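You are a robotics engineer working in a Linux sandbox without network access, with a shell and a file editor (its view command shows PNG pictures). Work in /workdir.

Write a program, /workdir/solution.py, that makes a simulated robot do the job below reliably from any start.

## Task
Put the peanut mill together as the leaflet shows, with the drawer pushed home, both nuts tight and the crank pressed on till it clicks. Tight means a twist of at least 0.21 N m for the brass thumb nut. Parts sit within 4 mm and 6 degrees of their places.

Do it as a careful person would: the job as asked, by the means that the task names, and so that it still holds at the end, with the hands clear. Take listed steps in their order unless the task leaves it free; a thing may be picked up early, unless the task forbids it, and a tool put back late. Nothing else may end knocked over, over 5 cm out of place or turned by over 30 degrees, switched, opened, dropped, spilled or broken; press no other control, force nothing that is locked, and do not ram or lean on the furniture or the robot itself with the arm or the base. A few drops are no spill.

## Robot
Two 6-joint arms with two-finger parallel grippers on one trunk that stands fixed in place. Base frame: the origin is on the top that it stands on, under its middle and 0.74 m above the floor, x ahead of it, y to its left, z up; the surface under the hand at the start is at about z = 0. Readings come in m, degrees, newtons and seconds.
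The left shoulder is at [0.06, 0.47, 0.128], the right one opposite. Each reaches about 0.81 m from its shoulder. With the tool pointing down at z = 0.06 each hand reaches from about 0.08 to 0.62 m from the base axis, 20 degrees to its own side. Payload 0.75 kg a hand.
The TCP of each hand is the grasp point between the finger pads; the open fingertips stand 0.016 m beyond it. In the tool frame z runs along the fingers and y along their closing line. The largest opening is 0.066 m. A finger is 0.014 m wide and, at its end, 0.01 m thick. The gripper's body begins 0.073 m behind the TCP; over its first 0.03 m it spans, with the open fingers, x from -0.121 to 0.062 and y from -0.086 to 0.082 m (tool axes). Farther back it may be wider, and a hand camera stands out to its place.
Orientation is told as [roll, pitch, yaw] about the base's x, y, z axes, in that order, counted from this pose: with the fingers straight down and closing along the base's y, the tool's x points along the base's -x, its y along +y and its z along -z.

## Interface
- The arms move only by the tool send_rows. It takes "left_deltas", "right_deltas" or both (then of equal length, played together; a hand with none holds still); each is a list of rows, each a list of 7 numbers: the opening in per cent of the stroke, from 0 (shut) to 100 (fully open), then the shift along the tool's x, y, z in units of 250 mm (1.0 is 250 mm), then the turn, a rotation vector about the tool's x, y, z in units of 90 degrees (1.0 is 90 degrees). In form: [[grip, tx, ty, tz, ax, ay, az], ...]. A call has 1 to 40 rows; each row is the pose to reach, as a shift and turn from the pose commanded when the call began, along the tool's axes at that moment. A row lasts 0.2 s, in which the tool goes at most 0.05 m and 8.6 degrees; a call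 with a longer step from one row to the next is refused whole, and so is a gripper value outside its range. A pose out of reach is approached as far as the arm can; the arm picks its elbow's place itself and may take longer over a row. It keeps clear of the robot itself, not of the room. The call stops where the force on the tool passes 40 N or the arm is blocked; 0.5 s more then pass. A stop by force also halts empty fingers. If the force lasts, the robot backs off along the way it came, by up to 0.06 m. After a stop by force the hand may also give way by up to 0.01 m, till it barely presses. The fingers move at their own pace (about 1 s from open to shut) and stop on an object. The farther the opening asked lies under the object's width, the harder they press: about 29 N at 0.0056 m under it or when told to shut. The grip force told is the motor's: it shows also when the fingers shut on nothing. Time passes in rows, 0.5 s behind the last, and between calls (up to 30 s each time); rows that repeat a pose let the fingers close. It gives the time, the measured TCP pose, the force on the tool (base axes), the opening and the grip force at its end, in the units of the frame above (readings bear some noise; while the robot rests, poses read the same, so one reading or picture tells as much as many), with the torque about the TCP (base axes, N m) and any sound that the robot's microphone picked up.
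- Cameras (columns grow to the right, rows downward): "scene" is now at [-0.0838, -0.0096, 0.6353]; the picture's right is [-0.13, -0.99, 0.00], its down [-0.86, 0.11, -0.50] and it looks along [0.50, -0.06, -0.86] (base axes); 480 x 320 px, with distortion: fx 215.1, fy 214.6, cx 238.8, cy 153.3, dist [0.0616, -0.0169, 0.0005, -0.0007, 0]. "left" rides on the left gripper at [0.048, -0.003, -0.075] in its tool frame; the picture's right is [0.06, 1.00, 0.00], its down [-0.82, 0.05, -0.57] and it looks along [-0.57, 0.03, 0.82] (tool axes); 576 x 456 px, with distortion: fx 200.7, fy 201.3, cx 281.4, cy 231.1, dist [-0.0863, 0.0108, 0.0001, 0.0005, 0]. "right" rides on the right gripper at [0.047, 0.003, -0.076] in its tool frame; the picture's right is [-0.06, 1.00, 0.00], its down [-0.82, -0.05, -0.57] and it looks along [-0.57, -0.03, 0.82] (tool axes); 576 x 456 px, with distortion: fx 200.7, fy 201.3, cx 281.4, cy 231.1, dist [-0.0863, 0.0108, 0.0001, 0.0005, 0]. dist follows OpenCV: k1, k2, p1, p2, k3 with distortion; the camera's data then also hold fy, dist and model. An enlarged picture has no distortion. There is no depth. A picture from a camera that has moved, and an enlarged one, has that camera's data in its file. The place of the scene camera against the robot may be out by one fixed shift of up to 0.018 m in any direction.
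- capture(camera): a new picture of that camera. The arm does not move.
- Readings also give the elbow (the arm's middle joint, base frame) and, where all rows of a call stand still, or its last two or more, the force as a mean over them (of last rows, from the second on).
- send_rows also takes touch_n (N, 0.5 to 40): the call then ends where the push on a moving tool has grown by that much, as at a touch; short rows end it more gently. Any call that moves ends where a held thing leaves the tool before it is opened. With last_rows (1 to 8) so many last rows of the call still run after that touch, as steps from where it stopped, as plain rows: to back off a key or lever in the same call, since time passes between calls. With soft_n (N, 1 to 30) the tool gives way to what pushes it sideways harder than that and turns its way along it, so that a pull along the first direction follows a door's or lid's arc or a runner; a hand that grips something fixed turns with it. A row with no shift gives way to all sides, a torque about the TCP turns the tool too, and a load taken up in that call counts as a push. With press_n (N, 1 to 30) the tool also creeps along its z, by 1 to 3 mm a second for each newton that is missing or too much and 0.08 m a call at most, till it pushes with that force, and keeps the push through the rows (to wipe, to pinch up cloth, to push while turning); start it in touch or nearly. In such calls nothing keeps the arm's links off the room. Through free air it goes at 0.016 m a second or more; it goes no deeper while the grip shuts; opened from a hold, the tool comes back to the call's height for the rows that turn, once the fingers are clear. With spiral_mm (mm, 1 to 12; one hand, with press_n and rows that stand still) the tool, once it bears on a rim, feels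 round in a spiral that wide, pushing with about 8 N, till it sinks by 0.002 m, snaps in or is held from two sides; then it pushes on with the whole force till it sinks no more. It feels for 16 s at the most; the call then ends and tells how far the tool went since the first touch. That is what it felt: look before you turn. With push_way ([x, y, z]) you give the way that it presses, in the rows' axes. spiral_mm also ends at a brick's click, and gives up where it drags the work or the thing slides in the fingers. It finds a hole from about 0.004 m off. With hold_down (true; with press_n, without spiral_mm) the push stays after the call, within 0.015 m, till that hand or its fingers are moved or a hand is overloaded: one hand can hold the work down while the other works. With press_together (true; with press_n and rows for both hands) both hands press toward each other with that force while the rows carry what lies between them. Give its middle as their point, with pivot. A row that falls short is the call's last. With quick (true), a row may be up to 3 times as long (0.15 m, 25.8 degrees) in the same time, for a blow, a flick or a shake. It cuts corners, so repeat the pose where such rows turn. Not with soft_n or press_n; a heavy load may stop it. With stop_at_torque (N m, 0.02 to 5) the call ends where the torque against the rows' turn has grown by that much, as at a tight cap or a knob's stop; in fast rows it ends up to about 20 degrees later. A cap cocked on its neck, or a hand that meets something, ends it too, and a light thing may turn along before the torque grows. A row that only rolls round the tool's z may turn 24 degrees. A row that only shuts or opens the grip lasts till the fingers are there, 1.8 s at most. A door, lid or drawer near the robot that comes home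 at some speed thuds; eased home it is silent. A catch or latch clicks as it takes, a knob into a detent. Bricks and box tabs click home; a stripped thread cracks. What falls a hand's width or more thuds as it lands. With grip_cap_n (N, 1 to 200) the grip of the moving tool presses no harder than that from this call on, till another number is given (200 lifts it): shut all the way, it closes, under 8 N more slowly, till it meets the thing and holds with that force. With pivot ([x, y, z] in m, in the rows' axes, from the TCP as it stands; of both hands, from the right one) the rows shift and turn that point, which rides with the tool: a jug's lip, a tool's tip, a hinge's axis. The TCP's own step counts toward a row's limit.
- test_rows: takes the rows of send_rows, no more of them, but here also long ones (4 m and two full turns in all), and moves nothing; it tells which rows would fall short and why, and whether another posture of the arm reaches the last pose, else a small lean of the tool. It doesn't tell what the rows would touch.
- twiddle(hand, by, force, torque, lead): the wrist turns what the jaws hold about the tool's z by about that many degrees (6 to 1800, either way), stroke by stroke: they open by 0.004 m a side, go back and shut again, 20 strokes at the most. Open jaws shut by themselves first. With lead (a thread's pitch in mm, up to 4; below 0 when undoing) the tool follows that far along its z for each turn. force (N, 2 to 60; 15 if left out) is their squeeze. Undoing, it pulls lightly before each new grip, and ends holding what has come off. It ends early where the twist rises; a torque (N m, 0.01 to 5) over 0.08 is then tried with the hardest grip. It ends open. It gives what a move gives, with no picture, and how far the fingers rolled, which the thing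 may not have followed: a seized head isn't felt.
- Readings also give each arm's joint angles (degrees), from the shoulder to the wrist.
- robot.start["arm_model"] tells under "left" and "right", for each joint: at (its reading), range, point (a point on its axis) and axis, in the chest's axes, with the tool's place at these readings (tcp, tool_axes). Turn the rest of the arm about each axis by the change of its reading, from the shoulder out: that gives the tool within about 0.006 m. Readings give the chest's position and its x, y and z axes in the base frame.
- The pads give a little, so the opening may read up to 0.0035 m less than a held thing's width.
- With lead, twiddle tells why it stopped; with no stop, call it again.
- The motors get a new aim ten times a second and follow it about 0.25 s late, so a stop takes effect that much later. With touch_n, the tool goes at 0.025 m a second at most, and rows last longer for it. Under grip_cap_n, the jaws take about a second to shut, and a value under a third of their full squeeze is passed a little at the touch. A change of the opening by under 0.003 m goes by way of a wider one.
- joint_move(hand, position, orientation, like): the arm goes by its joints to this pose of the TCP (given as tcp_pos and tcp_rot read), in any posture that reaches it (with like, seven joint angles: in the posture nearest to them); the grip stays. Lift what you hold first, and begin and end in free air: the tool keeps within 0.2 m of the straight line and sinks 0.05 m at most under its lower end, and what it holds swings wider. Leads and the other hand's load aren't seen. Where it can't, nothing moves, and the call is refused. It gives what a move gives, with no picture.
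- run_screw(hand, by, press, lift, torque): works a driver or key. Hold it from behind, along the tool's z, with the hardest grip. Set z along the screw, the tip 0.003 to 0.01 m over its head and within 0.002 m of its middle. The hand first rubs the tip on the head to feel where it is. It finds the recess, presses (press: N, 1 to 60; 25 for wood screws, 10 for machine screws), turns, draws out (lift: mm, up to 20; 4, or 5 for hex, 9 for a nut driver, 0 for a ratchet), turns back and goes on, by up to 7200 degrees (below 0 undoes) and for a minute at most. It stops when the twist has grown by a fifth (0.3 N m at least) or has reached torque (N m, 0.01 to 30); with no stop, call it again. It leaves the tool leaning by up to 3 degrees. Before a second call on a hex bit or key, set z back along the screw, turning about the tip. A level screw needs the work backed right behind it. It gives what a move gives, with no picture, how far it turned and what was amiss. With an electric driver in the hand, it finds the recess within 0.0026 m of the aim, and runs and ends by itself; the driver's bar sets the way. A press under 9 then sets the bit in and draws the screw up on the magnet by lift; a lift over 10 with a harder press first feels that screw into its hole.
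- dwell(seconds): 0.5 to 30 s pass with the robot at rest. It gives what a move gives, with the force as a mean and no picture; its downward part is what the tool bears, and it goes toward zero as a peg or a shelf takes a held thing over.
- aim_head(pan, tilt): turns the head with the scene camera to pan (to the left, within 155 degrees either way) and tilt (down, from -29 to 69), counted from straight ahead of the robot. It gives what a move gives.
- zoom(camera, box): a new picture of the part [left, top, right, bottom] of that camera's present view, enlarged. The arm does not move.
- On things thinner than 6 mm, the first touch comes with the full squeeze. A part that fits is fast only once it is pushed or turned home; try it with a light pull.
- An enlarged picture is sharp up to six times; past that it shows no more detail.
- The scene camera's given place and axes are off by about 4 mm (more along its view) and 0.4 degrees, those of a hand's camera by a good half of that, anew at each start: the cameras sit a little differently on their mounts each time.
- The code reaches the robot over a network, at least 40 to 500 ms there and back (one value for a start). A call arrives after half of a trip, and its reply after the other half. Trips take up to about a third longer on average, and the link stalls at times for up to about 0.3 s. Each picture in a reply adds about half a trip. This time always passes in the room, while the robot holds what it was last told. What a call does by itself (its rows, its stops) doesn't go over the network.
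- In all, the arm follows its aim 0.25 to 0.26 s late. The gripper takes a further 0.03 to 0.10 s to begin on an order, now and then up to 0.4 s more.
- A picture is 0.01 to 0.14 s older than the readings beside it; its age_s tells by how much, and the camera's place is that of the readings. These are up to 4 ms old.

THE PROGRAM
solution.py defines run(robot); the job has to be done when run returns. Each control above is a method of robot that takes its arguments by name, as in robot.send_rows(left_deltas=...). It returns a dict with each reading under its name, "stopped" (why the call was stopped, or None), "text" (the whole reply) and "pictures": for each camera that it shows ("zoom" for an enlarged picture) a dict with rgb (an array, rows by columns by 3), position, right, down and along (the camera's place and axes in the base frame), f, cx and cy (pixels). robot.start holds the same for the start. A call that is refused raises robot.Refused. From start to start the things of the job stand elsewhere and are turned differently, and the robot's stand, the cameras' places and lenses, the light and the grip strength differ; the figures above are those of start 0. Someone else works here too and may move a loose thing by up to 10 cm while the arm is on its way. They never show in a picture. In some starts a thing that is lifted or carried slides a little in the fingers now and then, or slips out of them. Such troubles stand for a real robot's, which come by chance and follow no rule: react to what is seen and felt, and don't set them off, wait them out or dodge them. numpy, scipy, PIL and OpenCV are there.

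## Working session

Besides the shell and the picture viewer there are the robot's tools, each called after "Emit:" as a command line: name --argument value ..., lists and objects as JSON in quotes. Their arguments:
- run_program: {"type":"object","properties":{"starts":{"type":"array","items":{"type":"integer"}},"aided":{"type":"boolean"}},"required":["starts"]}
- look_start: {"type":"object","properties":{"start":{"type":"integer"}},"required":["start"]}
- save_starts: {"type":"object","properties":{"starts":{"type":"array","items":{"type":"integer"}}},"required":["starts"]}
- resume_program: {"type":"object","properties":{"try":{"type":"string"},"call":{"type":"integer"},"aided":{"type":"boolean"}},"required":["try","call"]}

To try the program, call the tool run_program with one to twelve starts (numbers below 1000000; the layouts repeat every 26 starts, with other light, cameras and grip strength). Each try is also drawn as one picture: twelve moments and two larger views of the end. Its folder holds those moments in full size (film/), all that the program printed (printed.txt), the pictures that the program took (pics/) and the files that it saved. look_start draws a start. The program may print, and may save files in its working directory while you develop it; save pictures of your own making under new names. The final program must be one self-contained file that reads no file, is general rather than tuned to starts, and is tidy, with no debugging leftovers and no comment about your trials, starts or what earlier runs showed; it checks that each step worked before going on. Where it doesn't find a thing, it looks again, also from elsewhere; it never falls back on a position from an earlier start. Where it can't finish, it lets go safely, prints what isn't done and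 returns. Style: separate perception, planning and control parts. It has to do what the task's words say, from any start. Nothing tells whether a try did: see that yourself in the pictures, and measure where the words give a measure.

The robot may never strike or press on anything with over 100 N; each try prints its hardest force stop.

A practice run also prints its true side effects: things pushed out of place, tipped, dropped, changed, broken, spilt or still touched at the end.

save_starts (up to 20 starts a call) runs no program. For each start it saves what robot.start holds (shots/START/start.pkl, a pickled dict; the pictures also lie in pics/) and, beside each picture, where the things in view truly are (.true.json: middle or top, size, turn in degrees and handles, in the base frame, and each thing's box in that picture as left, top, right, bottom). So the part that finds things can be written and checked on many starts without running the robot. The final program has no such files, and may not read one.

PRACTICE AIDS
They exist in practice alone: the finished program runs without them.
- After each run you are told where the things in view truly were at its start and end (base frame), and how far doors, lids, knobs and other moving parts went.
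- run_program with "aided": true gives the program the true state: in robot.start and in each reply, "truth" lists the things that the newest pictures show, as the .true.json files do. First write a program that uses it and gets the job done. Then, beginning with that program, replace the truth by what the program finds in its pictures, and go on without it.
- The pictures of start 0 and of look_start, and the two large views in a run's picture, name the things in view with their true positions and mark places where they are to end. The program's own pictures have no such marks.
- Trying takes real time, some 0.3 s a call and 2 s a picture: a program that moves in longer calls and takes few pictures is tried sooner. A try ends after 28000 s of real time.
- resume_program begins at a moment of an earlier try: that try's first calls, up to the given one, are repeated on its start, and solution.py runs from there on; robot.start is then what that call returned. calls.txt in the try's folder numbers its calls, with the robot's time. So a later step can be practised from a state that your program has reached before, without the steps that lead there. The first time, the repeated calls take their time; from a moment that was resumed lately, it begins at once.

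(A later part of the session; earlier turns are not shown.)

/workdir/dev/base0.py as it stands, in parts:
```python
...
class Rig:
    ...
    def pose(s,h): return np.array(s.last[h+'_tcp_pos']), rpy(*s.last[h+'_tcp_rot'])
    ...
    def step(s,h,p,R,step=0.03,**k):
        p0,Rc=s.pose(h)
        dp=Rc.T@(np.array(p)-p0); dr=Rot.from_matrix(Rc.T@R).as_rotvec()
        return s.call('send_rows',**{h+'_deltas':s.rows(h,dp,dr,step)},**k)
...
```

View /tmp/a.png

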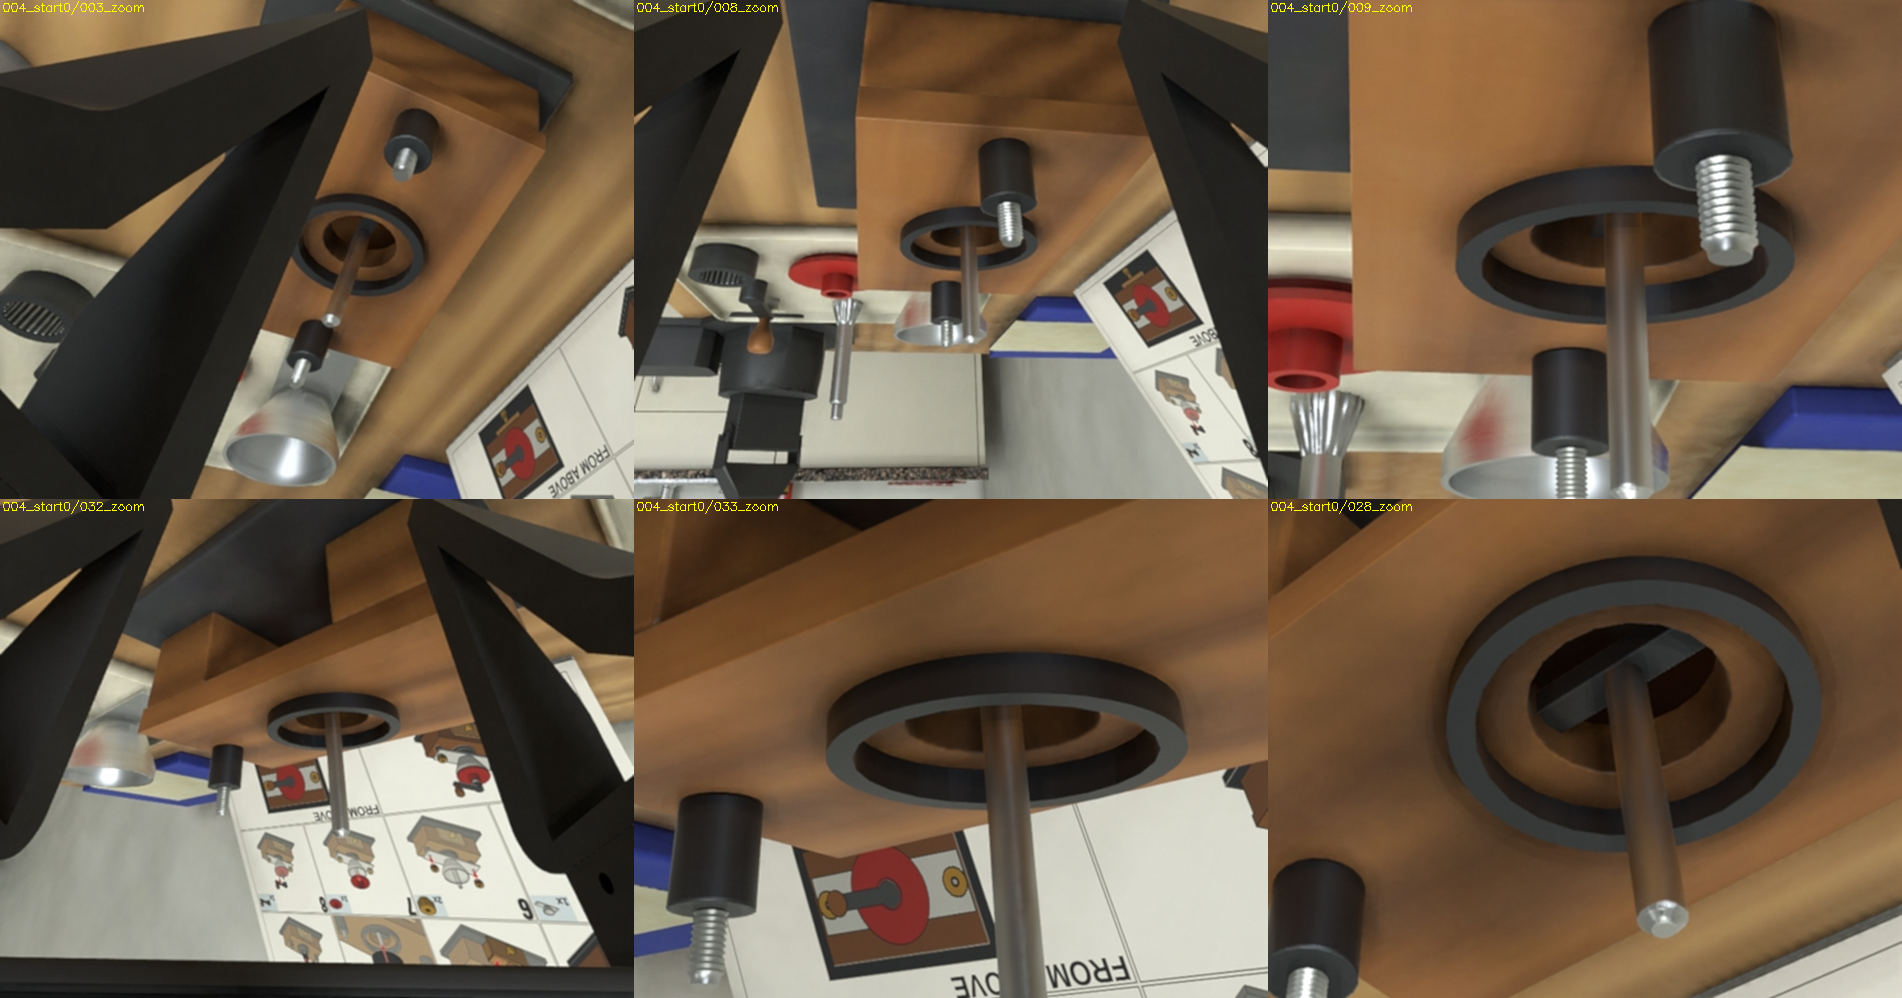

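View /tmp/b.png

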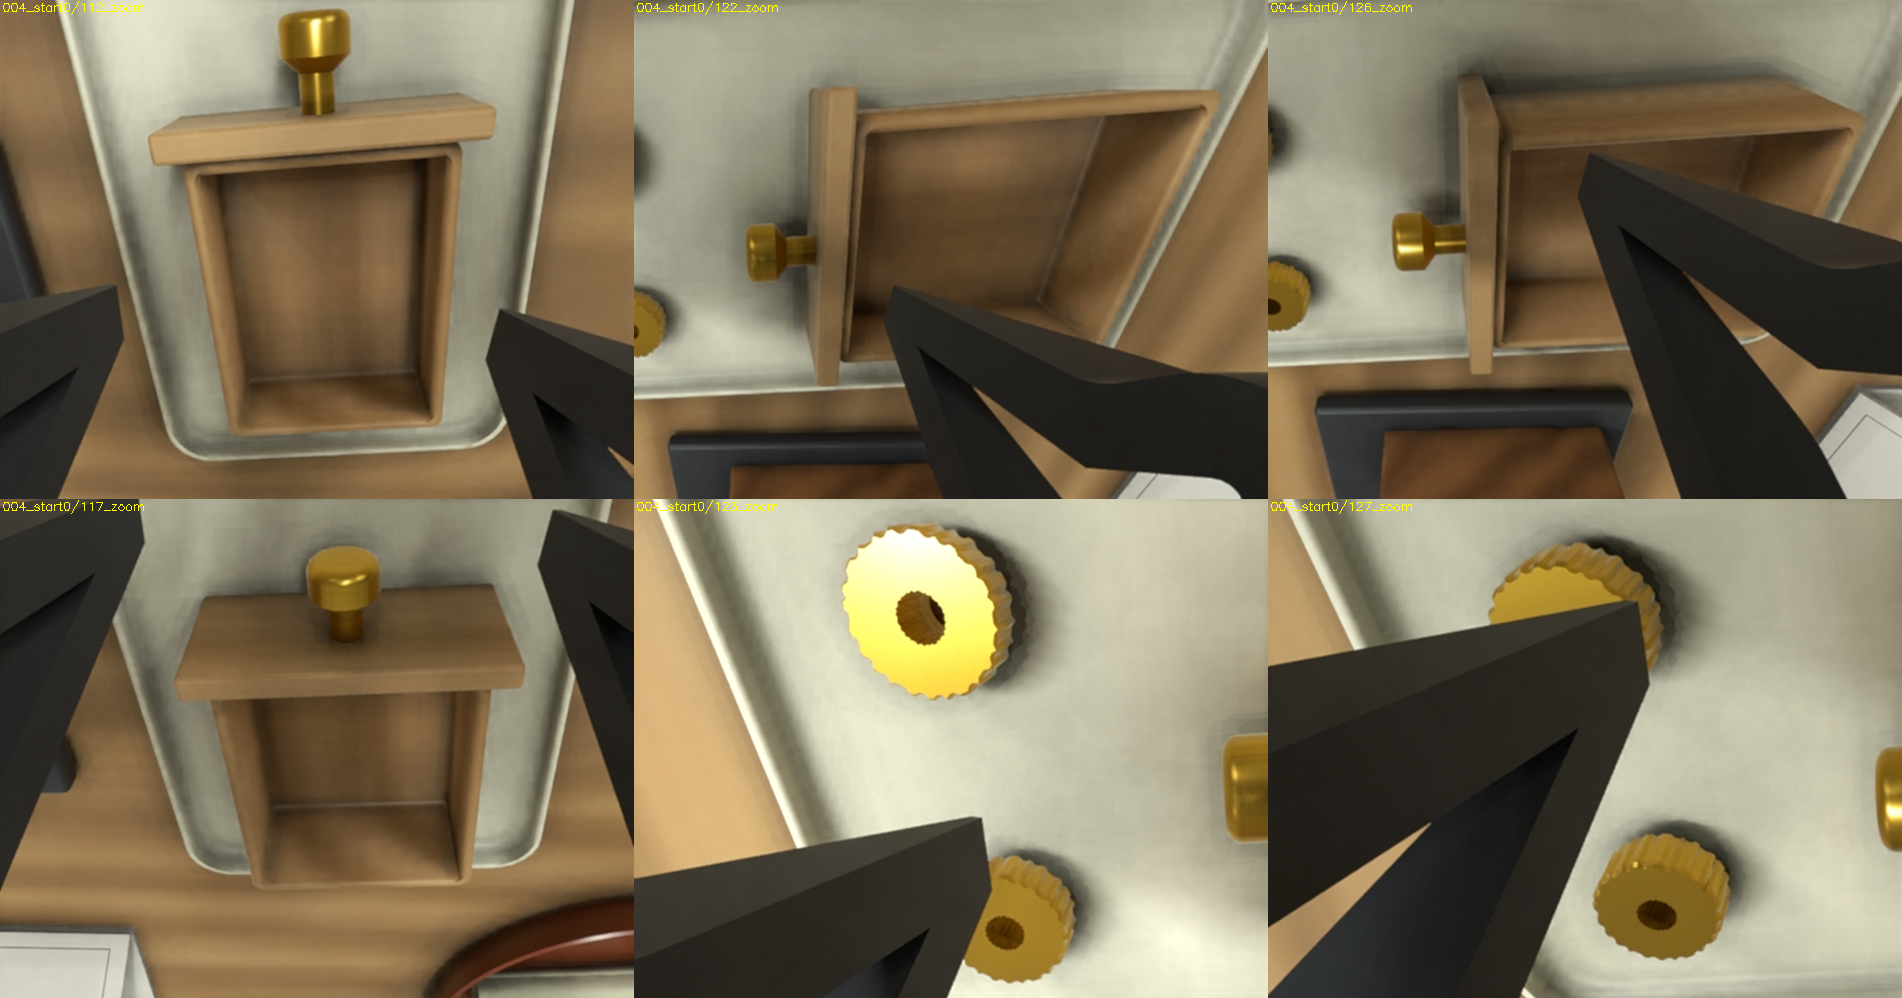

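View /tmp/c.png

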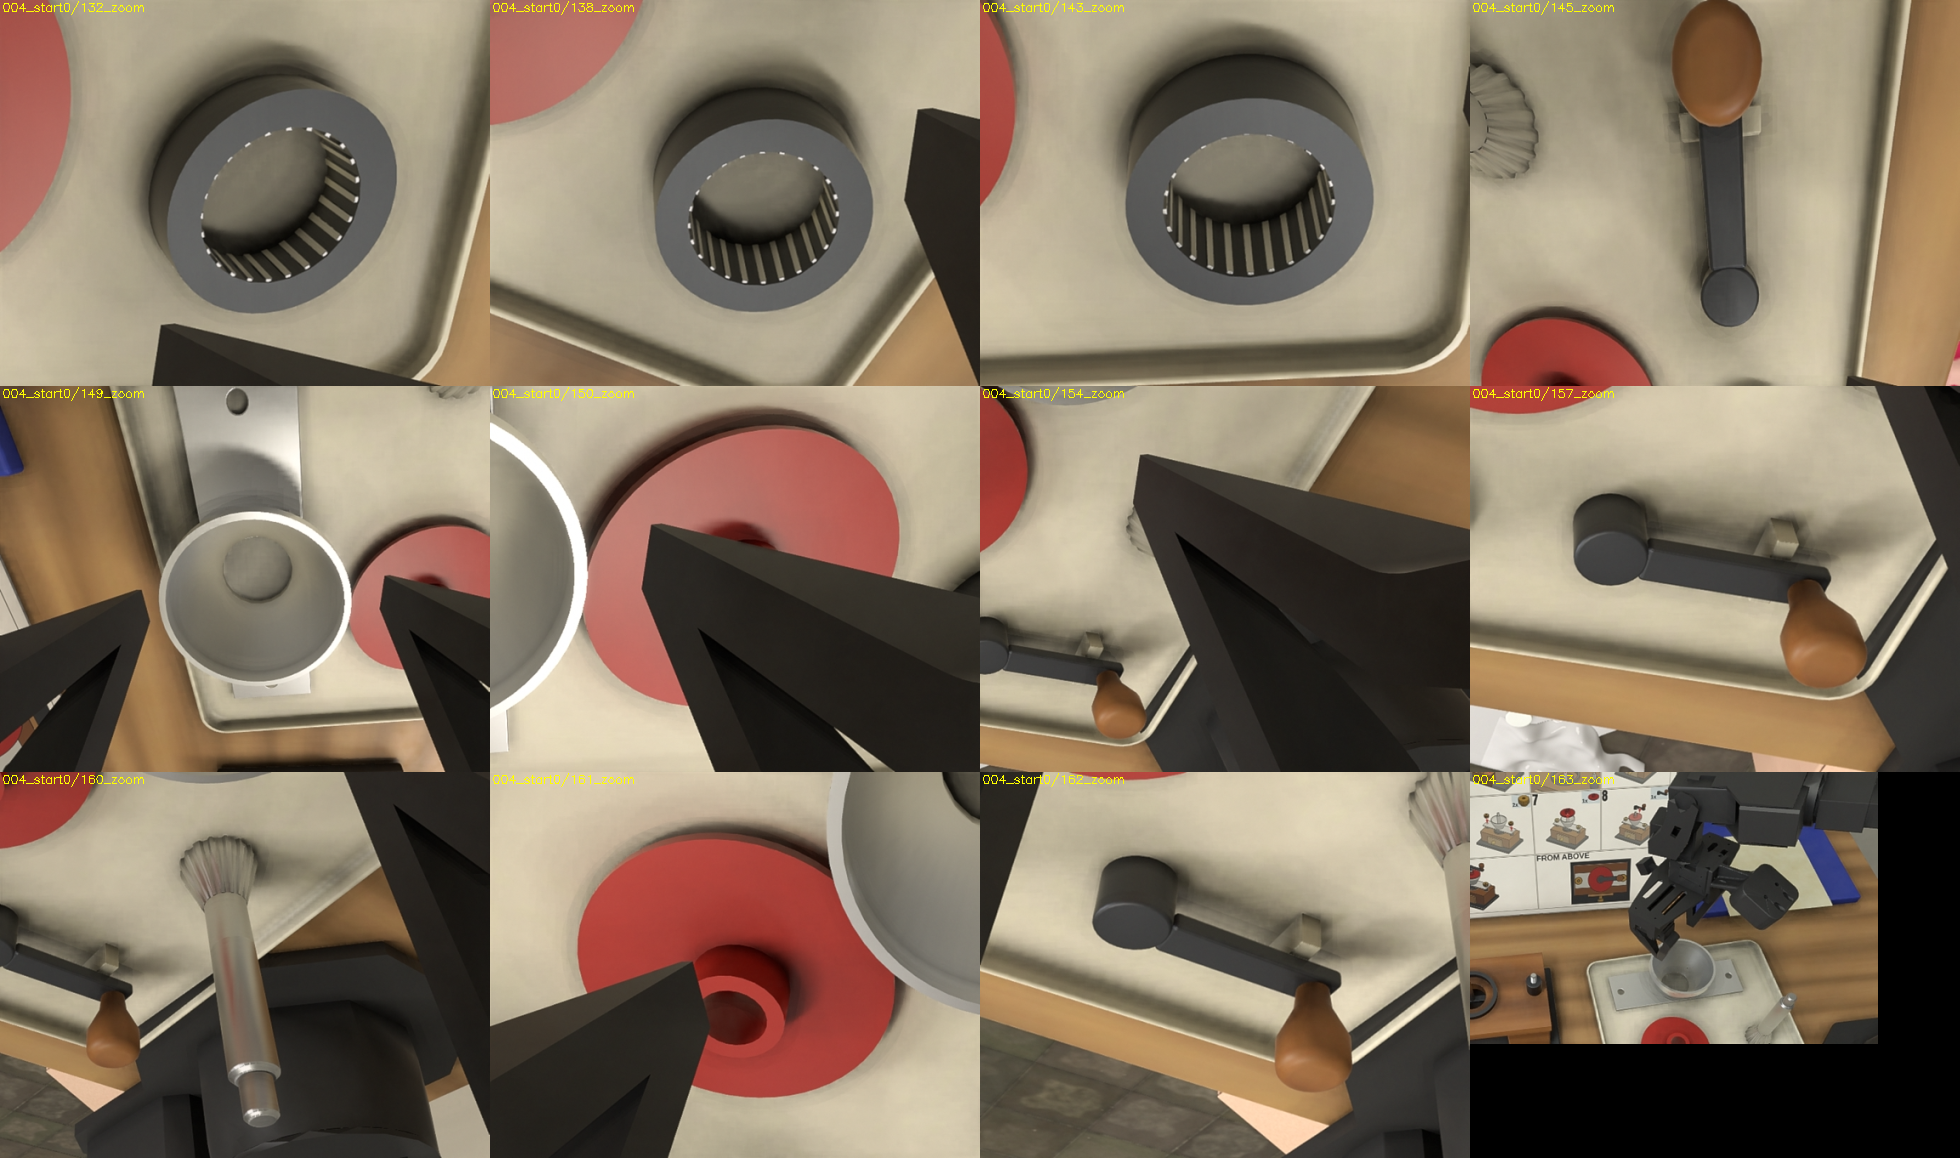

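```bash
cd /workdir; cat > dev/geo.py <<'EOF'
# ----------------------------------------------------------------------------
# Geometry
# ----------------------------------------------------------------------------
EX, EY, EZ = np.eye(3)
TOOL_DOWN = np.diag([-1.0, 1.0, -1.0])


def vec(*values):
    return np.array(values, float)


def unit(v):
    return v / (np.linalg.norm(v, axis=-1, keepdims=True) + 1e-12)


def rot(rotvec):
    return Rotation.from_rotvec(np.array(rotvec, float)).as_matrix()


def rotvec_of(matrix):
    return Rotation.from_matrix(matrix).as_rotvec()


def about(axis, degrees):
    return rot(np.asarray(axis, float) * np.radians(degrees))


def rot_between(a, b):
    """The smallest rotation that takes direction a to direction b."""
    axis = np.cross(a, b)
    return rot(unit(axis) * np.arctan2(np.linalg.norm(axis), a @ b))


def wrap(degrees, period=360.0):
    return (degrees + period / 2) % period - period / 2


class Pose:
    """A rigid frame: rotation matrix R and origin p."""

    def __init__(self, p=(0, 0, 0), R=None):
        self.p = np.array(p, float)
        self.R = np.eye(3) if R is None else np.array(R, float)

    def __mul__(self, other):
        return Pose(self.p + self.R @ other.p, self.R @ other.R)

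    def __call__(self, points):
        return np.asarray(points, float) @ self.R.T + self.p

    def inv(self):
        return Pose(-self.R.T @ self.p, self.R.T)

    def shifted(self, offset):
        return Pose(self.p + offset, self.R)

    def nudged(self, step):
        """Shift by step[:3] and turn about the own origin by step[3:], both in the outer axes."""
        return Pose(self.p + step[:3], rot(step[3:]) @ self.R)

    def minus(self, other):
        """The step by which `other` has to be nudged to become this pose."""
        return np.r_[self.p - other.p, rotvec_of(self.R @ other.R.T)]

    @property
    def yaw(self):
        return np.degrees(np.arctan2(self.R[1, 0], self.R[0, 0]))

    @property
    def lean(self):
        return np.degrees(np.arccos(np.clip(self.R[2, 2], -1, 1)))


def upright(p, yaw=0.0):
    return Pose(p, about(EZ, yaw))
EOF
cat > dev/dv.py <<'EOF'
import numpy as np, cv2, pickle, json, glob, os, sys
from scipy.spatial.transform import Rotation
exec(open('/workdir/dev/geo.py').read())
def loadpic(path):
    p=json.load(open(path[:-4]+'.json')); p['rgb']=cv2.imread(path)[:,:,::-1].copy()
    for k in ('position','right','down','along'): p[k]=np.array(p[k])
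    return p
def campose(p): return Pose(p['position'],np.c_[p['right'],p['down'],p['along']])
EOF
python3 - <<'EOF'
exec(open('/workdir/dev/dv.py').read())
from scipy.optimize import least_squares
# rough point-based bundle adjustment
def pts(q):
    cx,hb,tx0,tx1,ty,tz,sy,sz,pz,rz,bx,by=q
    return dict(bFL=(cx-.08,.11,hb),bFR=(cx-.08,-.11,hb),bBR=(cx+.08,-.11,hb),bBL=(cx+.08,.11,hb),tFL=(tx0,ty,tz),tFR=(tx0,-ty,tz),tBR=(tx1,-ty,tz),tBL=(tx1,ty,tz),pin=(0,0,.125),sL=(0,sy,sz),sR=(0,-sy,sz),pL=(0,sy,pz),pR=(0,-sy,pz),seat=(0,0,rz))
obs=[('runs/002_start0/pics/006_zoom.png',1.2,(0,0),dict(bFL=(80,353),bFR=(481,306),bBR=(451,64),tFL=(71,247),tFR=(453,207),tBR=(431,27),tBL=(79,62),pin=(245,86),sL=(88,118),sR=(408,83),seat=(258,128))),
('runs/004_start0/pics/032_zoom.png',1.1,(0,502),dict(tFR=(138,735),pin=(341,834),sR=(223,814),pR=(224,786),seat=(334,724))),
('runs/004_start0/pics/008_zoom.png',1.1,(634,0),dict(tFL=(857,117),tFR=(858,288),pin=(970,342),sL=(1012,243),pL=(1008,203),seat=(969,243),sR=(946,345),pR=(946,318))),
('runs/004_start0/pics/003_zoom.png',1.1,(0,0),dict(tBL=(545,150),tFL=(372,68),pin=(331,320),sL=(403,174),pL=(407,153),seat=(360,246),sR=(297,383),bBL=(572,78),tBR=(393,368)))]
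P=[loadpic(o[0]) for o in obs]
def res(x):
    M=pts(x[:12]); r=[]
    for k,(f,s,off,d) in enumerate(obs):
        c=campose(P[k]).nudged(x[12+6*k:18+6*k]).inv()
        for n,uv in d.items():
            X=c(np.array(M[n])+[0.24,0.069,0]); r+=[X[0]/X[2]*P[k]['f']+P[k]['cx']-(uv[0]-off[0])/s, X[1]/X[2]*P[k]['f']+P[k]['cy']-(uv[1]-off[1])/s]
        r+=list(x[12+6*k:18+6*k]*[50,50,50,20,20,20])
    r.append((x[1]-0.01)*1000)
    return np.array(r)
x=np.r_[-.017,.01,-.05,.05,.1,.062,.08,.1,.085,.068,0,0,np.zeros(24)]
s=least_squares(res,x,loss='soft_l1'); print(np.round(s.x[:12]*1000,1)); print(np.round(s.x[12:].reshape(-1,6)*[1000,1000,1000,57,57,57],1)); print(np.abs(s.fun).max())
EOF
```

```text
[ -8.8   9.6 -54.2  56.9  98.4  74.7  81.9 110.1  95.4  78.4 657.1 739.3]
[[13.6  2.8  2.  -0.1  0.8  0.3]
 [11.2 -1.   6.1  0.8 -0.8 -4.9]
 [10.7 -1.9  2.6 -0.4 -1.4 -4.6]
 [ 7.4  0.3 10.8  0.5 -0.5 -4.6]]
56.417592302447474
```

```bash
cd /workdir; cat > dev/solids.py <<'EOF'
# ----------------------------------------------------------------------------
# Perception: solids that can be ray-cast and outlined
# ----------------------------------------------------------------------------
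class Block:
    """A convex solid given by its corners (mm)."""

    def __init__(self, corners, material, lines=()):
        self.corners = np.array(corners, float) * MM
        self.material = material
        self.lines = [(self.corners[a], self.corners[b]) for a, b in lines]
        self.planes = np.unique(np.round(ConvexHull(self.corners).equations, 7), axis=0)

    def hit(self, origin, rays):
        """Distance along each ray to the surface (inf for a miss), and the face that is met."""
        slope = rays @ self.planes[:, :3].T
        height = self.planes[:, :3] @ origin + self.planes[:, 3]
        t = -height / np.where(np.abs(slope) < 1e-12, 1e-12, slope)
        entries = np.where(slope < 0, t, -np.inf)
        enter, leave = entries.max(1), np.where(slope >= 0, t, np.inf).min(1)
        return np.where((enter < leave) & (enter > 0), enter, np.inf), entries.argmax(1)

    def outline(self, eye, count):
        """Points on the edges, with their tangents."""
        for a, b in self.lines:
            n = count(np.linalg.norm(b - a))
            yield a + np.outer((np.arange(n) + 0.5) / n, b - a), np.tile(unit(b - a), (n, 1))


def box(x, y, z, material, tracked=True):
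    corners = [(a, b, c) for a in x for b in y for c in z]
    lines = [(i, i | bit) for i in range(8) for bit in (1, 2, 4) if not i & bit]
    return Block(corners, material, lines if tracked else ())


class Lathe:
    """A solid of revolution given by a profile of (radius, height) pairs (mm)."""

    def __init__(self, profile, material, at=(0, 0, 0), axes=None, rims=None, sides=None):
        self.profile = np.array(profile, float) * MM
        self.material = material
        self.frame = Pose(vec(*at) * MM, axes)
        self.rims = range(len(profile)) if rims is None else rims
        self.sides = range(len(profile) - 1) if sides is None else sides

    def hit(self, origin, rays):
        o, d = self.frame.inv()(origin), rays @ self.frame.R
        best, face = np.full(len(d), np.inf), np.zeros(len(d), int)
        dz = np.where(np.abs(d[:, 2]) < 1e-9, 1e-9, d[:, 2])
        flat, inward, offset = d[:, 0] ** 2 + d[:, 1] ** 2, d[:, :2] @ o[:2], o[:2] @ o[:2]
        for k, ((r0, z0), (r1, z1)) in enumerate(zip(self.profile[:-1], self.profile[1:])):
            if abs(z1 - z0) < 1e-7:
                t = (z0 - o[2]) / dz
                r2 = offset + 2 * t * inward + t * t * flat
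                roots = [(t, (r2 >= min(r0, r1) ** 2) & (r2 <= max(r0, r1) ** 2))]
            else:
                slope = (r1 - r0) / (z1 - z0)
                r_eye = r0 + slope * (o[2] - z0)
                a = flat - (slope * dz) ** 2 + 1e-14
                b = inward - r_eye * slope * dz
                disc = b * b - a * (offset - r_eye ** 2)
                roots = []
                for sign in (-1, 1):
                    t = (-b + sign * np.sqrt(np.abs(disc))) / a
                    z = o[2] + t * dz
                    roots.append((t, (disc >= 0) & (z >= min(z0, z1)) & (z <= max(z0, z1))))
            for t, valid in roots:
                nearer = valid & (t > 0) & (t < best)
                best[nearer], face[nearer] = t[nearer], k
        return best, face

    def outline(self, eye, count):
        for r, z in self.profile[list(self.rims)]:
            if r > 1e-4:
                n = count(2 * np.pi * r)
                angle = (np.arange(n) + 0.5) * 2 * np.pi / n
                c, s = np.cos(angle), np.sin(angle)
                yield self.frame(np.c_[r * c, r * s, np.full(n, z)]), np.c_[-s, c, 0 * s] @ self.frame.R.T
        e = self.frame.inv()(eye)
        for k in self.sides:
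            (r0, z0), (r1, z1) = self.profile[k:k + 2]
            if abs(z1 - z0) < 1.5 * MM:
                continue
            cosine = (r0 + (r1 - r0) / (z1 - z0) * (e[2] - z0)) / (np.hypot(*e[:2]) + 1e-9)
            if abs(cosine) < 0.98:
                for sign in (-1, 1):
                    angle = np.arctan2(e[1], e[0]) + sign * np.arccos(cosine)
                    out = vec(np.cos(angle), np.sin(angle), 0)
                    a, b = self.frame(out * r0 + EZ * z0), self.frame(out * r1 + EZ * z1)
                    n = count(np.linalg.norm(b - a))
                    yield a + np.outer((np.arange(n) + 0.5) / n, b - a), np.tile(unit(b - a), (n, 1))


class Thing:
    """Solids at a pose."""

    def __init__(self, solids, pose):
        self.solids, self.pose = solids, pose

    def at(self, pose):
        return Thing(self.solids, pose)


def cast(eye, rays, things):
    """For each ray the distance to the first surface, that surface's number and its material."""
    depth, surface = np.full(len(rays), np.inf), np.full(len(rays), -1)
    material = np.full(len(rays), -1)
    number = 0
    for thing in things:
        origin, local = thing.pose.inv()(eye), rays @ thing.pose.R
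        for solid in thing.solids:
            t, face = solid.hit(origin, local)
            nearer = t < depth
            depth[nearer], surface[nearer] = t[nearer], number + face[nearer]
            material[nearer] = solid.material
            number += 100
    return depth, surface, material
EOF
cat > dev/edges.py <<'EOF'
# ----------------------------------------------------------------------------
# Perception: fitting the outlines of known shapes to pictures
# ----------------------------------------------------------------------------
class View:
    """A picture with its camera; `pose` takes camera axes (right, down, along) to the working frame."""

    def __init__(self, picture, correction=None):
        self.rgb = np.asarray(picture["rgb"])[:, :, :3]
        self.pose = Pose(picture["position"], np.c_[picture["right"], picture["down"], picture["along"]])
        self.pose.R = Rotation.from_matrix(self.pose.R).as_matrix()
        if correction is not None:
            self.pose = correction * self.pose
        self.f = vec(picture["f"], picture.get("fy", picture["f"]))
        self.centre = vec(picture["cx"], picture["cy"])
        self.dist = np.array(picture.get("dist", np.zeros(5)), float)
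        self.size = vec(self.rgb.shape[1], self.rgb.shape[0])
        self._blurred = {}

    def tones(self, sigma):
        """The blurred logarithm of the colours, in which edges do not depend on the light."""
        sigma = round(sigma, 1)
        if sigma not in self._blurred:
            smooth = cv2.GaussianBlur(self.rgb.astype(np.float32), (0, 0), sigma)
            self._blurred[sigma] = np.log(smooth + TONE_FLOOR)
        return self._blurred[sigma]

    def project(self, points):
        c = (np.asarray(points) - self.pose.p) @ self.pose.R
        xy = c[..., :2] / np.maximum(c[..., 2:], 1e-3)
        if self.dist.any():
            k1, k2, p1, p2 = self.dist[:4]
            x, y = xy[..., 0], xy[..., 1]
            r2 = np.minimum(x * x + y * y, 6.0)
            gain = 1 + k1 * r2 + k2 * r2 * r2
            xy = np.stack([x * gain + 2 * p1 * x * y + p2 * (r2 + 2 * x * x),
                           y * gain + p1 * (r2 + 2 * y * y) + 2 * p2 * x * y], -1)
        return xy * self.f + self.centre + PIXEL_ORIGIN

    def rays(self, uv):
        K = np.array([[self.f[0], 0, self.centre[0]], [0, self.f[1], self.centre[1]], [0, 0, 1]])
        points = (np.asarray(uv, float) - PIXEL_ORIGIN).reshape(-1, 1, 2)
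        xy = cv2.undistortPoints(points, K, self.dist).reshape(-1, 2)
        return unit(np.c_[xy, np.ones(len(xy))] @ self.pose.R.T)

    def shows(self, points, margin=3):
        uv = self.project(points)
        ahead = (np.asarray(points) - self.pose.p) @ self.pose.R[:, 2] > 0.015
        return ahead & np.all((uv > margin) & (uv < self.size - 1 - margin), -1)

    def sample(self, uv, sigma):
        shape = uv.shape[:-1]
        flat = uv.reshape(-1, 2).astype(np.float32)
        padded = np.zeros((-(-len(flat) // 1024) * 1024, 2), np.float32)
        padded[:len(flat)] = flat
        values = cv2.remap(self.tones(sigma), padded.reshape(-1, 1024, 2), None, cv2.INTER_LINEAR,
                           borderMode=cv2.BORDER_REPLICATE)
        return values.reshape(-1, 3)[:len(flat)].reshape(*shape, 3)


class Outline:
    """The edges of a thing that a view should show, each with the change of tone expected across it."""

    def __init__(self, view, thing, others=(), ground=None, spacing=6.0):
        eye = view.pose.p
        pixel = max(np.linalg.norm(thing.pose.p - eye), 0.06) / view.f[0]
        pieces = [piece for solid in thing.solids for piece in solid.outline(
            thing.pose.inv()(eye), lambda length: int(np.clip(length / (pixel * spacing), 3, 90)))]
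        local = np.concatenate([p for p, _ in pieces])
        tangents = np.concatenate([t for _, t in pieces])
        self.index = np.flatnonzero(view.shows(thing.pose(local)))
        local, tangents = local[self.index], tangents[self.index]
        points, along = thing.pose(local), tangents @ thing.pose.R.T
        sight = points - eye
        distance = np.linalg.norm(sight, axis=1)
        across = np.cross(unit(sight), along)
        broad = np.linalg.norm(across, axis=1) > 0.2
        across = unit(across) * (distance * 1.0 / view.f[0])[:, None]
        things = [thing, *others]
        depth_a, surface_a, material_a = cast(eye, unit(sight + across), things)
        depth_b, surface_b, material_b = cast(eye, unit(sight - across), things)
        keep = (broad & (surface_a != surface_b) & (np.minimum(depth_a, depth_b) > distance - 4 * MM)
                & (np.minimum(depth_a, depth_b) < distance + 12 * MM)
                & (material_a != FINGER) & (material_b != FINGER))
        behind = UNKNOWN if ground is None else ground
        material_a, material_b = (np.where(m < 0, behind, m)[keep] for m in (material_a, material_b))
        self.view, self.index = view, self.index[keep]
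        self.local, self.tangents = local[keep], tangents[keep]
        self.across = across[keep] @ thing.pose.R
        self.change = CONTRAST[material_a, material_b]
        self.signed = np.linalg.norm(self.change, axis=1) > 0
        self.weight = EDGE_WEIGHT[material_a, material_b]

    def __len__(self):
        return len(self.local)

    def in_picture(self, pose):
        """Pixel places and unit normals of the edge points for the thing at `pose`."""
        uv = self.view.project(pose(self.local))
        along = unit(self.view.project(pose(self.local + 1e-4 * self.tangents)) - uv)
        normal = np.c_[-along[:, 1], along[:, 0]]
        side = self.view.project(pose(self.local + self.across)) - uv
        return uv, normal * np.sign(np.sum(normal * side, 1))[:, None]

    def strength(self, step):
        """How well steps of tone (points, ..., 3) look like these edges."""
        extra = (slice(None),) + (None,) * (step.ndim - 2)
        size = np.linalg.norm(step, axis=-1)
        match = np.sum(step * self.change[extra], -1)
        return np.where(self.signed[extra], np.maximum(match, 0), size)

    def search(self, pose, reach):
        """The offset in pixels along each normal to the best edge within reach, and its strength."""
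        uv, normal = self.in_picture(pose)
        stride = max(0.5, reach / 14)
        sigma = max(0.8, stride)
        offsets = np.arange(-reach - 2 * stride, reach + 2.01 * stride, stride)
        along = np.c_[-normal[:, 1], normal[:, 0]] * 1.5
        places = uv[:, None] + normal[:, None] * offsets[None, :, None]
        tones = sum(self.view.sample(places + k * along[:, None], sigma) for k in (-1, 0, 1)) / 3
        levels = np.exp(tones)
        slope = (levels[:, 2:] - levels[:, :-2]) / (2 * stride) * max(sigma, 1.2) * 2.5
        steep = np.linalg.norm(slope, axis=2)
        value = self.strength(slope / levels[:, 1:-1])[:, 1:-1]
        left, middle, right = steep[:, :-2], steep[:, 1:-1], steep[:, 2:]
        offsets = offsets[2:-2]
        merit = value / (value + EDGE_STEP) * np.exp(-0.5 * (offsets / (0.8 * reach)) ** 2)
        merit[(middle < left) | (middle < right)] = 0
        pick = (np.arange(len(uv)), merit.argmax(1))
        bend = np.minimum(left[pick] - 2 * middle[pick] + right[pick], -1e-6)
        found = offsets[pick[1]] + stride * np.clip(0.5 * (left[pick] - right[pick]) / bend, -0.5, 0.5)
        return uv, normal, found, np.where(merit[pick] > 0, value[pick], 0.0)


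class Fit:
    """A fitted pose, the share of its edges that the pictures confirm, and its covariance."""

    def __init__(self, pose, support, count, covariance):
        self.pose, self.support, self.count, self.covariance = pose, support, count, covariance


def pose_jacobian(view, points, normal, origin):
    """Change of the points' pixel places along the normals for each of the six nudges of their pose."""
    uv = view.project(points)
    shift = np.stack([np.sum((view.project(points + 1e-5 * axis) - uv) * normal, 1) for axis in np.eye(3)], 1) / 1e-5
    return np.c_[shift, np.cross(points - origin, shift)]


def fit_pose(views, thing, prior, others=(), ground=None, reaches=(10, 7, 5, 3, 2), start=None):
    """Refine a thing's pose against the views; `prior` is the 6 x 6 covariance about thing.pose."""
    pose = thing.pose if start is None else start
    stiffness = np.linalg.inv(prior)
    information, support, count = stiffness, 0.0, 0
    for reach in reaches:
        rows, offsets, weights, nominal = [], [], [], []
        for view in views:
            outline = Outline(view, thing.at(pose), others, ground)
            if len(outline) < 3:
                continue
            _, normal, found, value = outline.search(pose, reach)
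            rows.append(pose_jacobian(view, pose(outline.local), normal, pose.p))
            offsets.append(found)
            weights.append(outline.weight * value ** 2 / (value ** 2 + EDGE_STEP ** 2))
            nominal.append(outline.weight)
        if not rows:
            return Fit(pose, 0.0, 0, prior)
        J, offsets, weights, nominal = map(np.concatenate, (rows, offsets, weights, nominal))
        step, drift = np.zeros(6), pose.minus(thing.pose)
        for scale in (1.0, 0.6, 0.4, 0.3, 0.25, 0.25):
            width = max(reach * scale, 0.6)
            w = weights / (1 + ((offsets - J @ step) / width) ** 2) ** 2 / (EDGE_NOISE * max(1, reach / 3)) ** 2
            information = (J.T * w) @ J + stiffness
            step = np.linalg.solve(information, J.T @ (w * offsets) - stiffness @ drift)
        pose = pose.nudged(step)
        support = np.sum(weights * (np.abs(offsets - J @ step) < 1.3)) / np.sum(nominal)
        count = len(offsets)
    return Fit(pose, support, count, np.linalg.inv(information))


def spread(shift, lean, spin):
    """A pose covariance from deviations in mm (one or three) and degrees (about level axes and z)."""
    return np.diag(np.r_[np.ones(3) * shift * MM, np.radians([lean, lean, spin])] ** 2)
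EOF
cat > dev/mat.py <<'EOF'
MM = 0.001
PIXEL_ORIGIN = 0.0
TONE_FLOOR = 18.0
EDGE_STEP = 0.08
EDGE_NOISE = 2.5

# Materials, with their usual colours. Shiny and unknown ones have none.
UNKNOWN, FINGER, IRON, WALNUT, BEECH, BRASS, RED, STEEL, CHROME, TRAY, TABLE = range(11)
COLOURS = {IRON: (55, 55, 56), WALNUT: (140, 85, 48), BEECH: (150, 110, 70), BRASS: (170, 130, 35),
           RED: (175, 50, 42), STEEL: (150, 150, 146), TRAY: (185, 180, 160), TABLE: (160, 120, 75)}


def contrast_tables():
    """Per pair of materials: the direction of the change of tone between them, and how far to trust it."""
    contrast, weight = np.zeros((11, 11, 3)), np.ones((11, 11))
    tone = {m: np.log(np.array(c) + TONE_FLOOR) for m, c in COLOURS.items()}
    for a in range(11):
        for b in range(11):
            if a in tone and b in tone and a != b:
                change = tone[a] - tone[b]
                if IRON not in (a, b):
                    change -= change.mean()
                if np.linalg.norm(change) > 0.25:
                    contrast[a, b] = change / np.linalg.norm(change)
            if a == b:
                weight[a, b] = 0.4
    return contrast, weight


CONTRAST, EDGE_WEIGHT = contrast_tables()
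EOF
cat >> dev/dv.py <<'EOF'
from scipy.spatial import ConvexHull
for _f in ('mat','solids','edges'): exec(open(f'/workdir/dev/{_f}.py').read())
def draw(view, things, others=(), scale=1.0, img=None, col=(0,255,0), spacing=4):
    if img is None: img=cv2.resize(view.rgb[:,:,::-1].copy(),None,fx=scale,fy=scale,interpolation=cv2.INTER_CUBIC)
    for t in things:
        o=Outline(view,t,[x for x in list(things)+list(others) if x is not t],spacing=spacing)
        if len(o)==0: continue
        uv,n=o.in_picture(t.pose)
        for p in (uv+0.5)*scale-0.5: cv2.circle(img,(int(p[0]*16),int(p[1]*16)),14,col,-1,cv2.LINE_AA,4)
    return img
def tile(ims,cols,out):
    h=max(i.shape[0] for i in ims); w=max(i.shape[1] for i in ims); rows=(len(ims)+cols-1)//cols
    M=np.zeros((rows*h,cols*w,3),np.uint8)
    for k,i in enumerate(ims):
        r,c=divmod(k,cols); M[r*h:r*h+i.shape[0],c*w:c*w+i.shape[1]]=i
    cv2.imwrite(out,M)
def loadlog(d):
    L=pickle.load(open(d+'/log.pkl','rb'))
    for e in L:
        for p in e[3].values(): p['rgb']=cv2.imdecode(p['rgb'],1)[:,:,::-1].copy()
    return L
def shots(L):
    """groups of hand pictures taken without moving: (hand, readings, [pics])"""
    out=[];cur=None
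    for name,k,r,pics,last in L:
        if name in('capture','zoom'):
            p=list(pics.values())[0]
            if cur is None or cur[0]!=k['camera']: cur=(k['camera'],last,[]); out.append(cur)
            cur[2].append(p)
        else: cur=None
    return out
def readpose(r,h): return Pose(r[h+'_tcp_pos'],Rotation.from_euler('xyz',r[h+'_tcp_rot'],degrees=True).as_matrix()@TOOL_DOWN)
np.set_printoptions(suppress=True,precision=2,linewidth=170)
EOF
python3 - <<'EOF'
exec(open('/workdir/dev/dv.py').read())
L=loadlog('runs/004_start0'); S=shots(L)
print([(i,s[0],len(s[2])) for i,s in enumerate(S)])
v=View(S[2][2][0]); img=cv2.resize(v.rgb[:,:,::-1].copy(),None,fx=2,fy=2,interpolation=cv2.INTER_CUBIC)
img=np.clip((img/255.)**0.6*255,0,255).astype(np.uint8)
T=readpose(S[2][1],'left')
for y in (-33,33):
  for z in (16,0,-20,-40,-60):
    for x in (-7,7):
        uv=v.project(T(vec(x,y,z)*MM))*2; cv2.circle(img,(int(uv[0]),int(uv[1])),3,(0,255,0) if x>0 else (0,0,255),-1)
cv2.imwrite('/tmp/a.png',img)
print((T.inv()*v.pose).p,(T.inv()*v.pose).R)
EOF
```

```text
[(0, 'left', 3), (1, 'left', 3), (2, 'left', 3), (3, 'left', 3), (4, 'left', 3), (5, 'left', 3), (6, 'left', 3), (7, 'left', 3), (8, 'left', 3), (9, 'left', 3), (10, 'left', 3), (11, 'right', 4), (12, 'right', 4), (13, 'right', 4), (14, 'right', 3), (15, 'right', 5), (16, 'right', 4), (17, 'scene', 1)]
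[ 0.05 -0.   -0.08] [[ 0.06 -0.82 -0.57]
 [ 1.    0.05  0.03]
 [ 0.   -0.58  0.82]]
```

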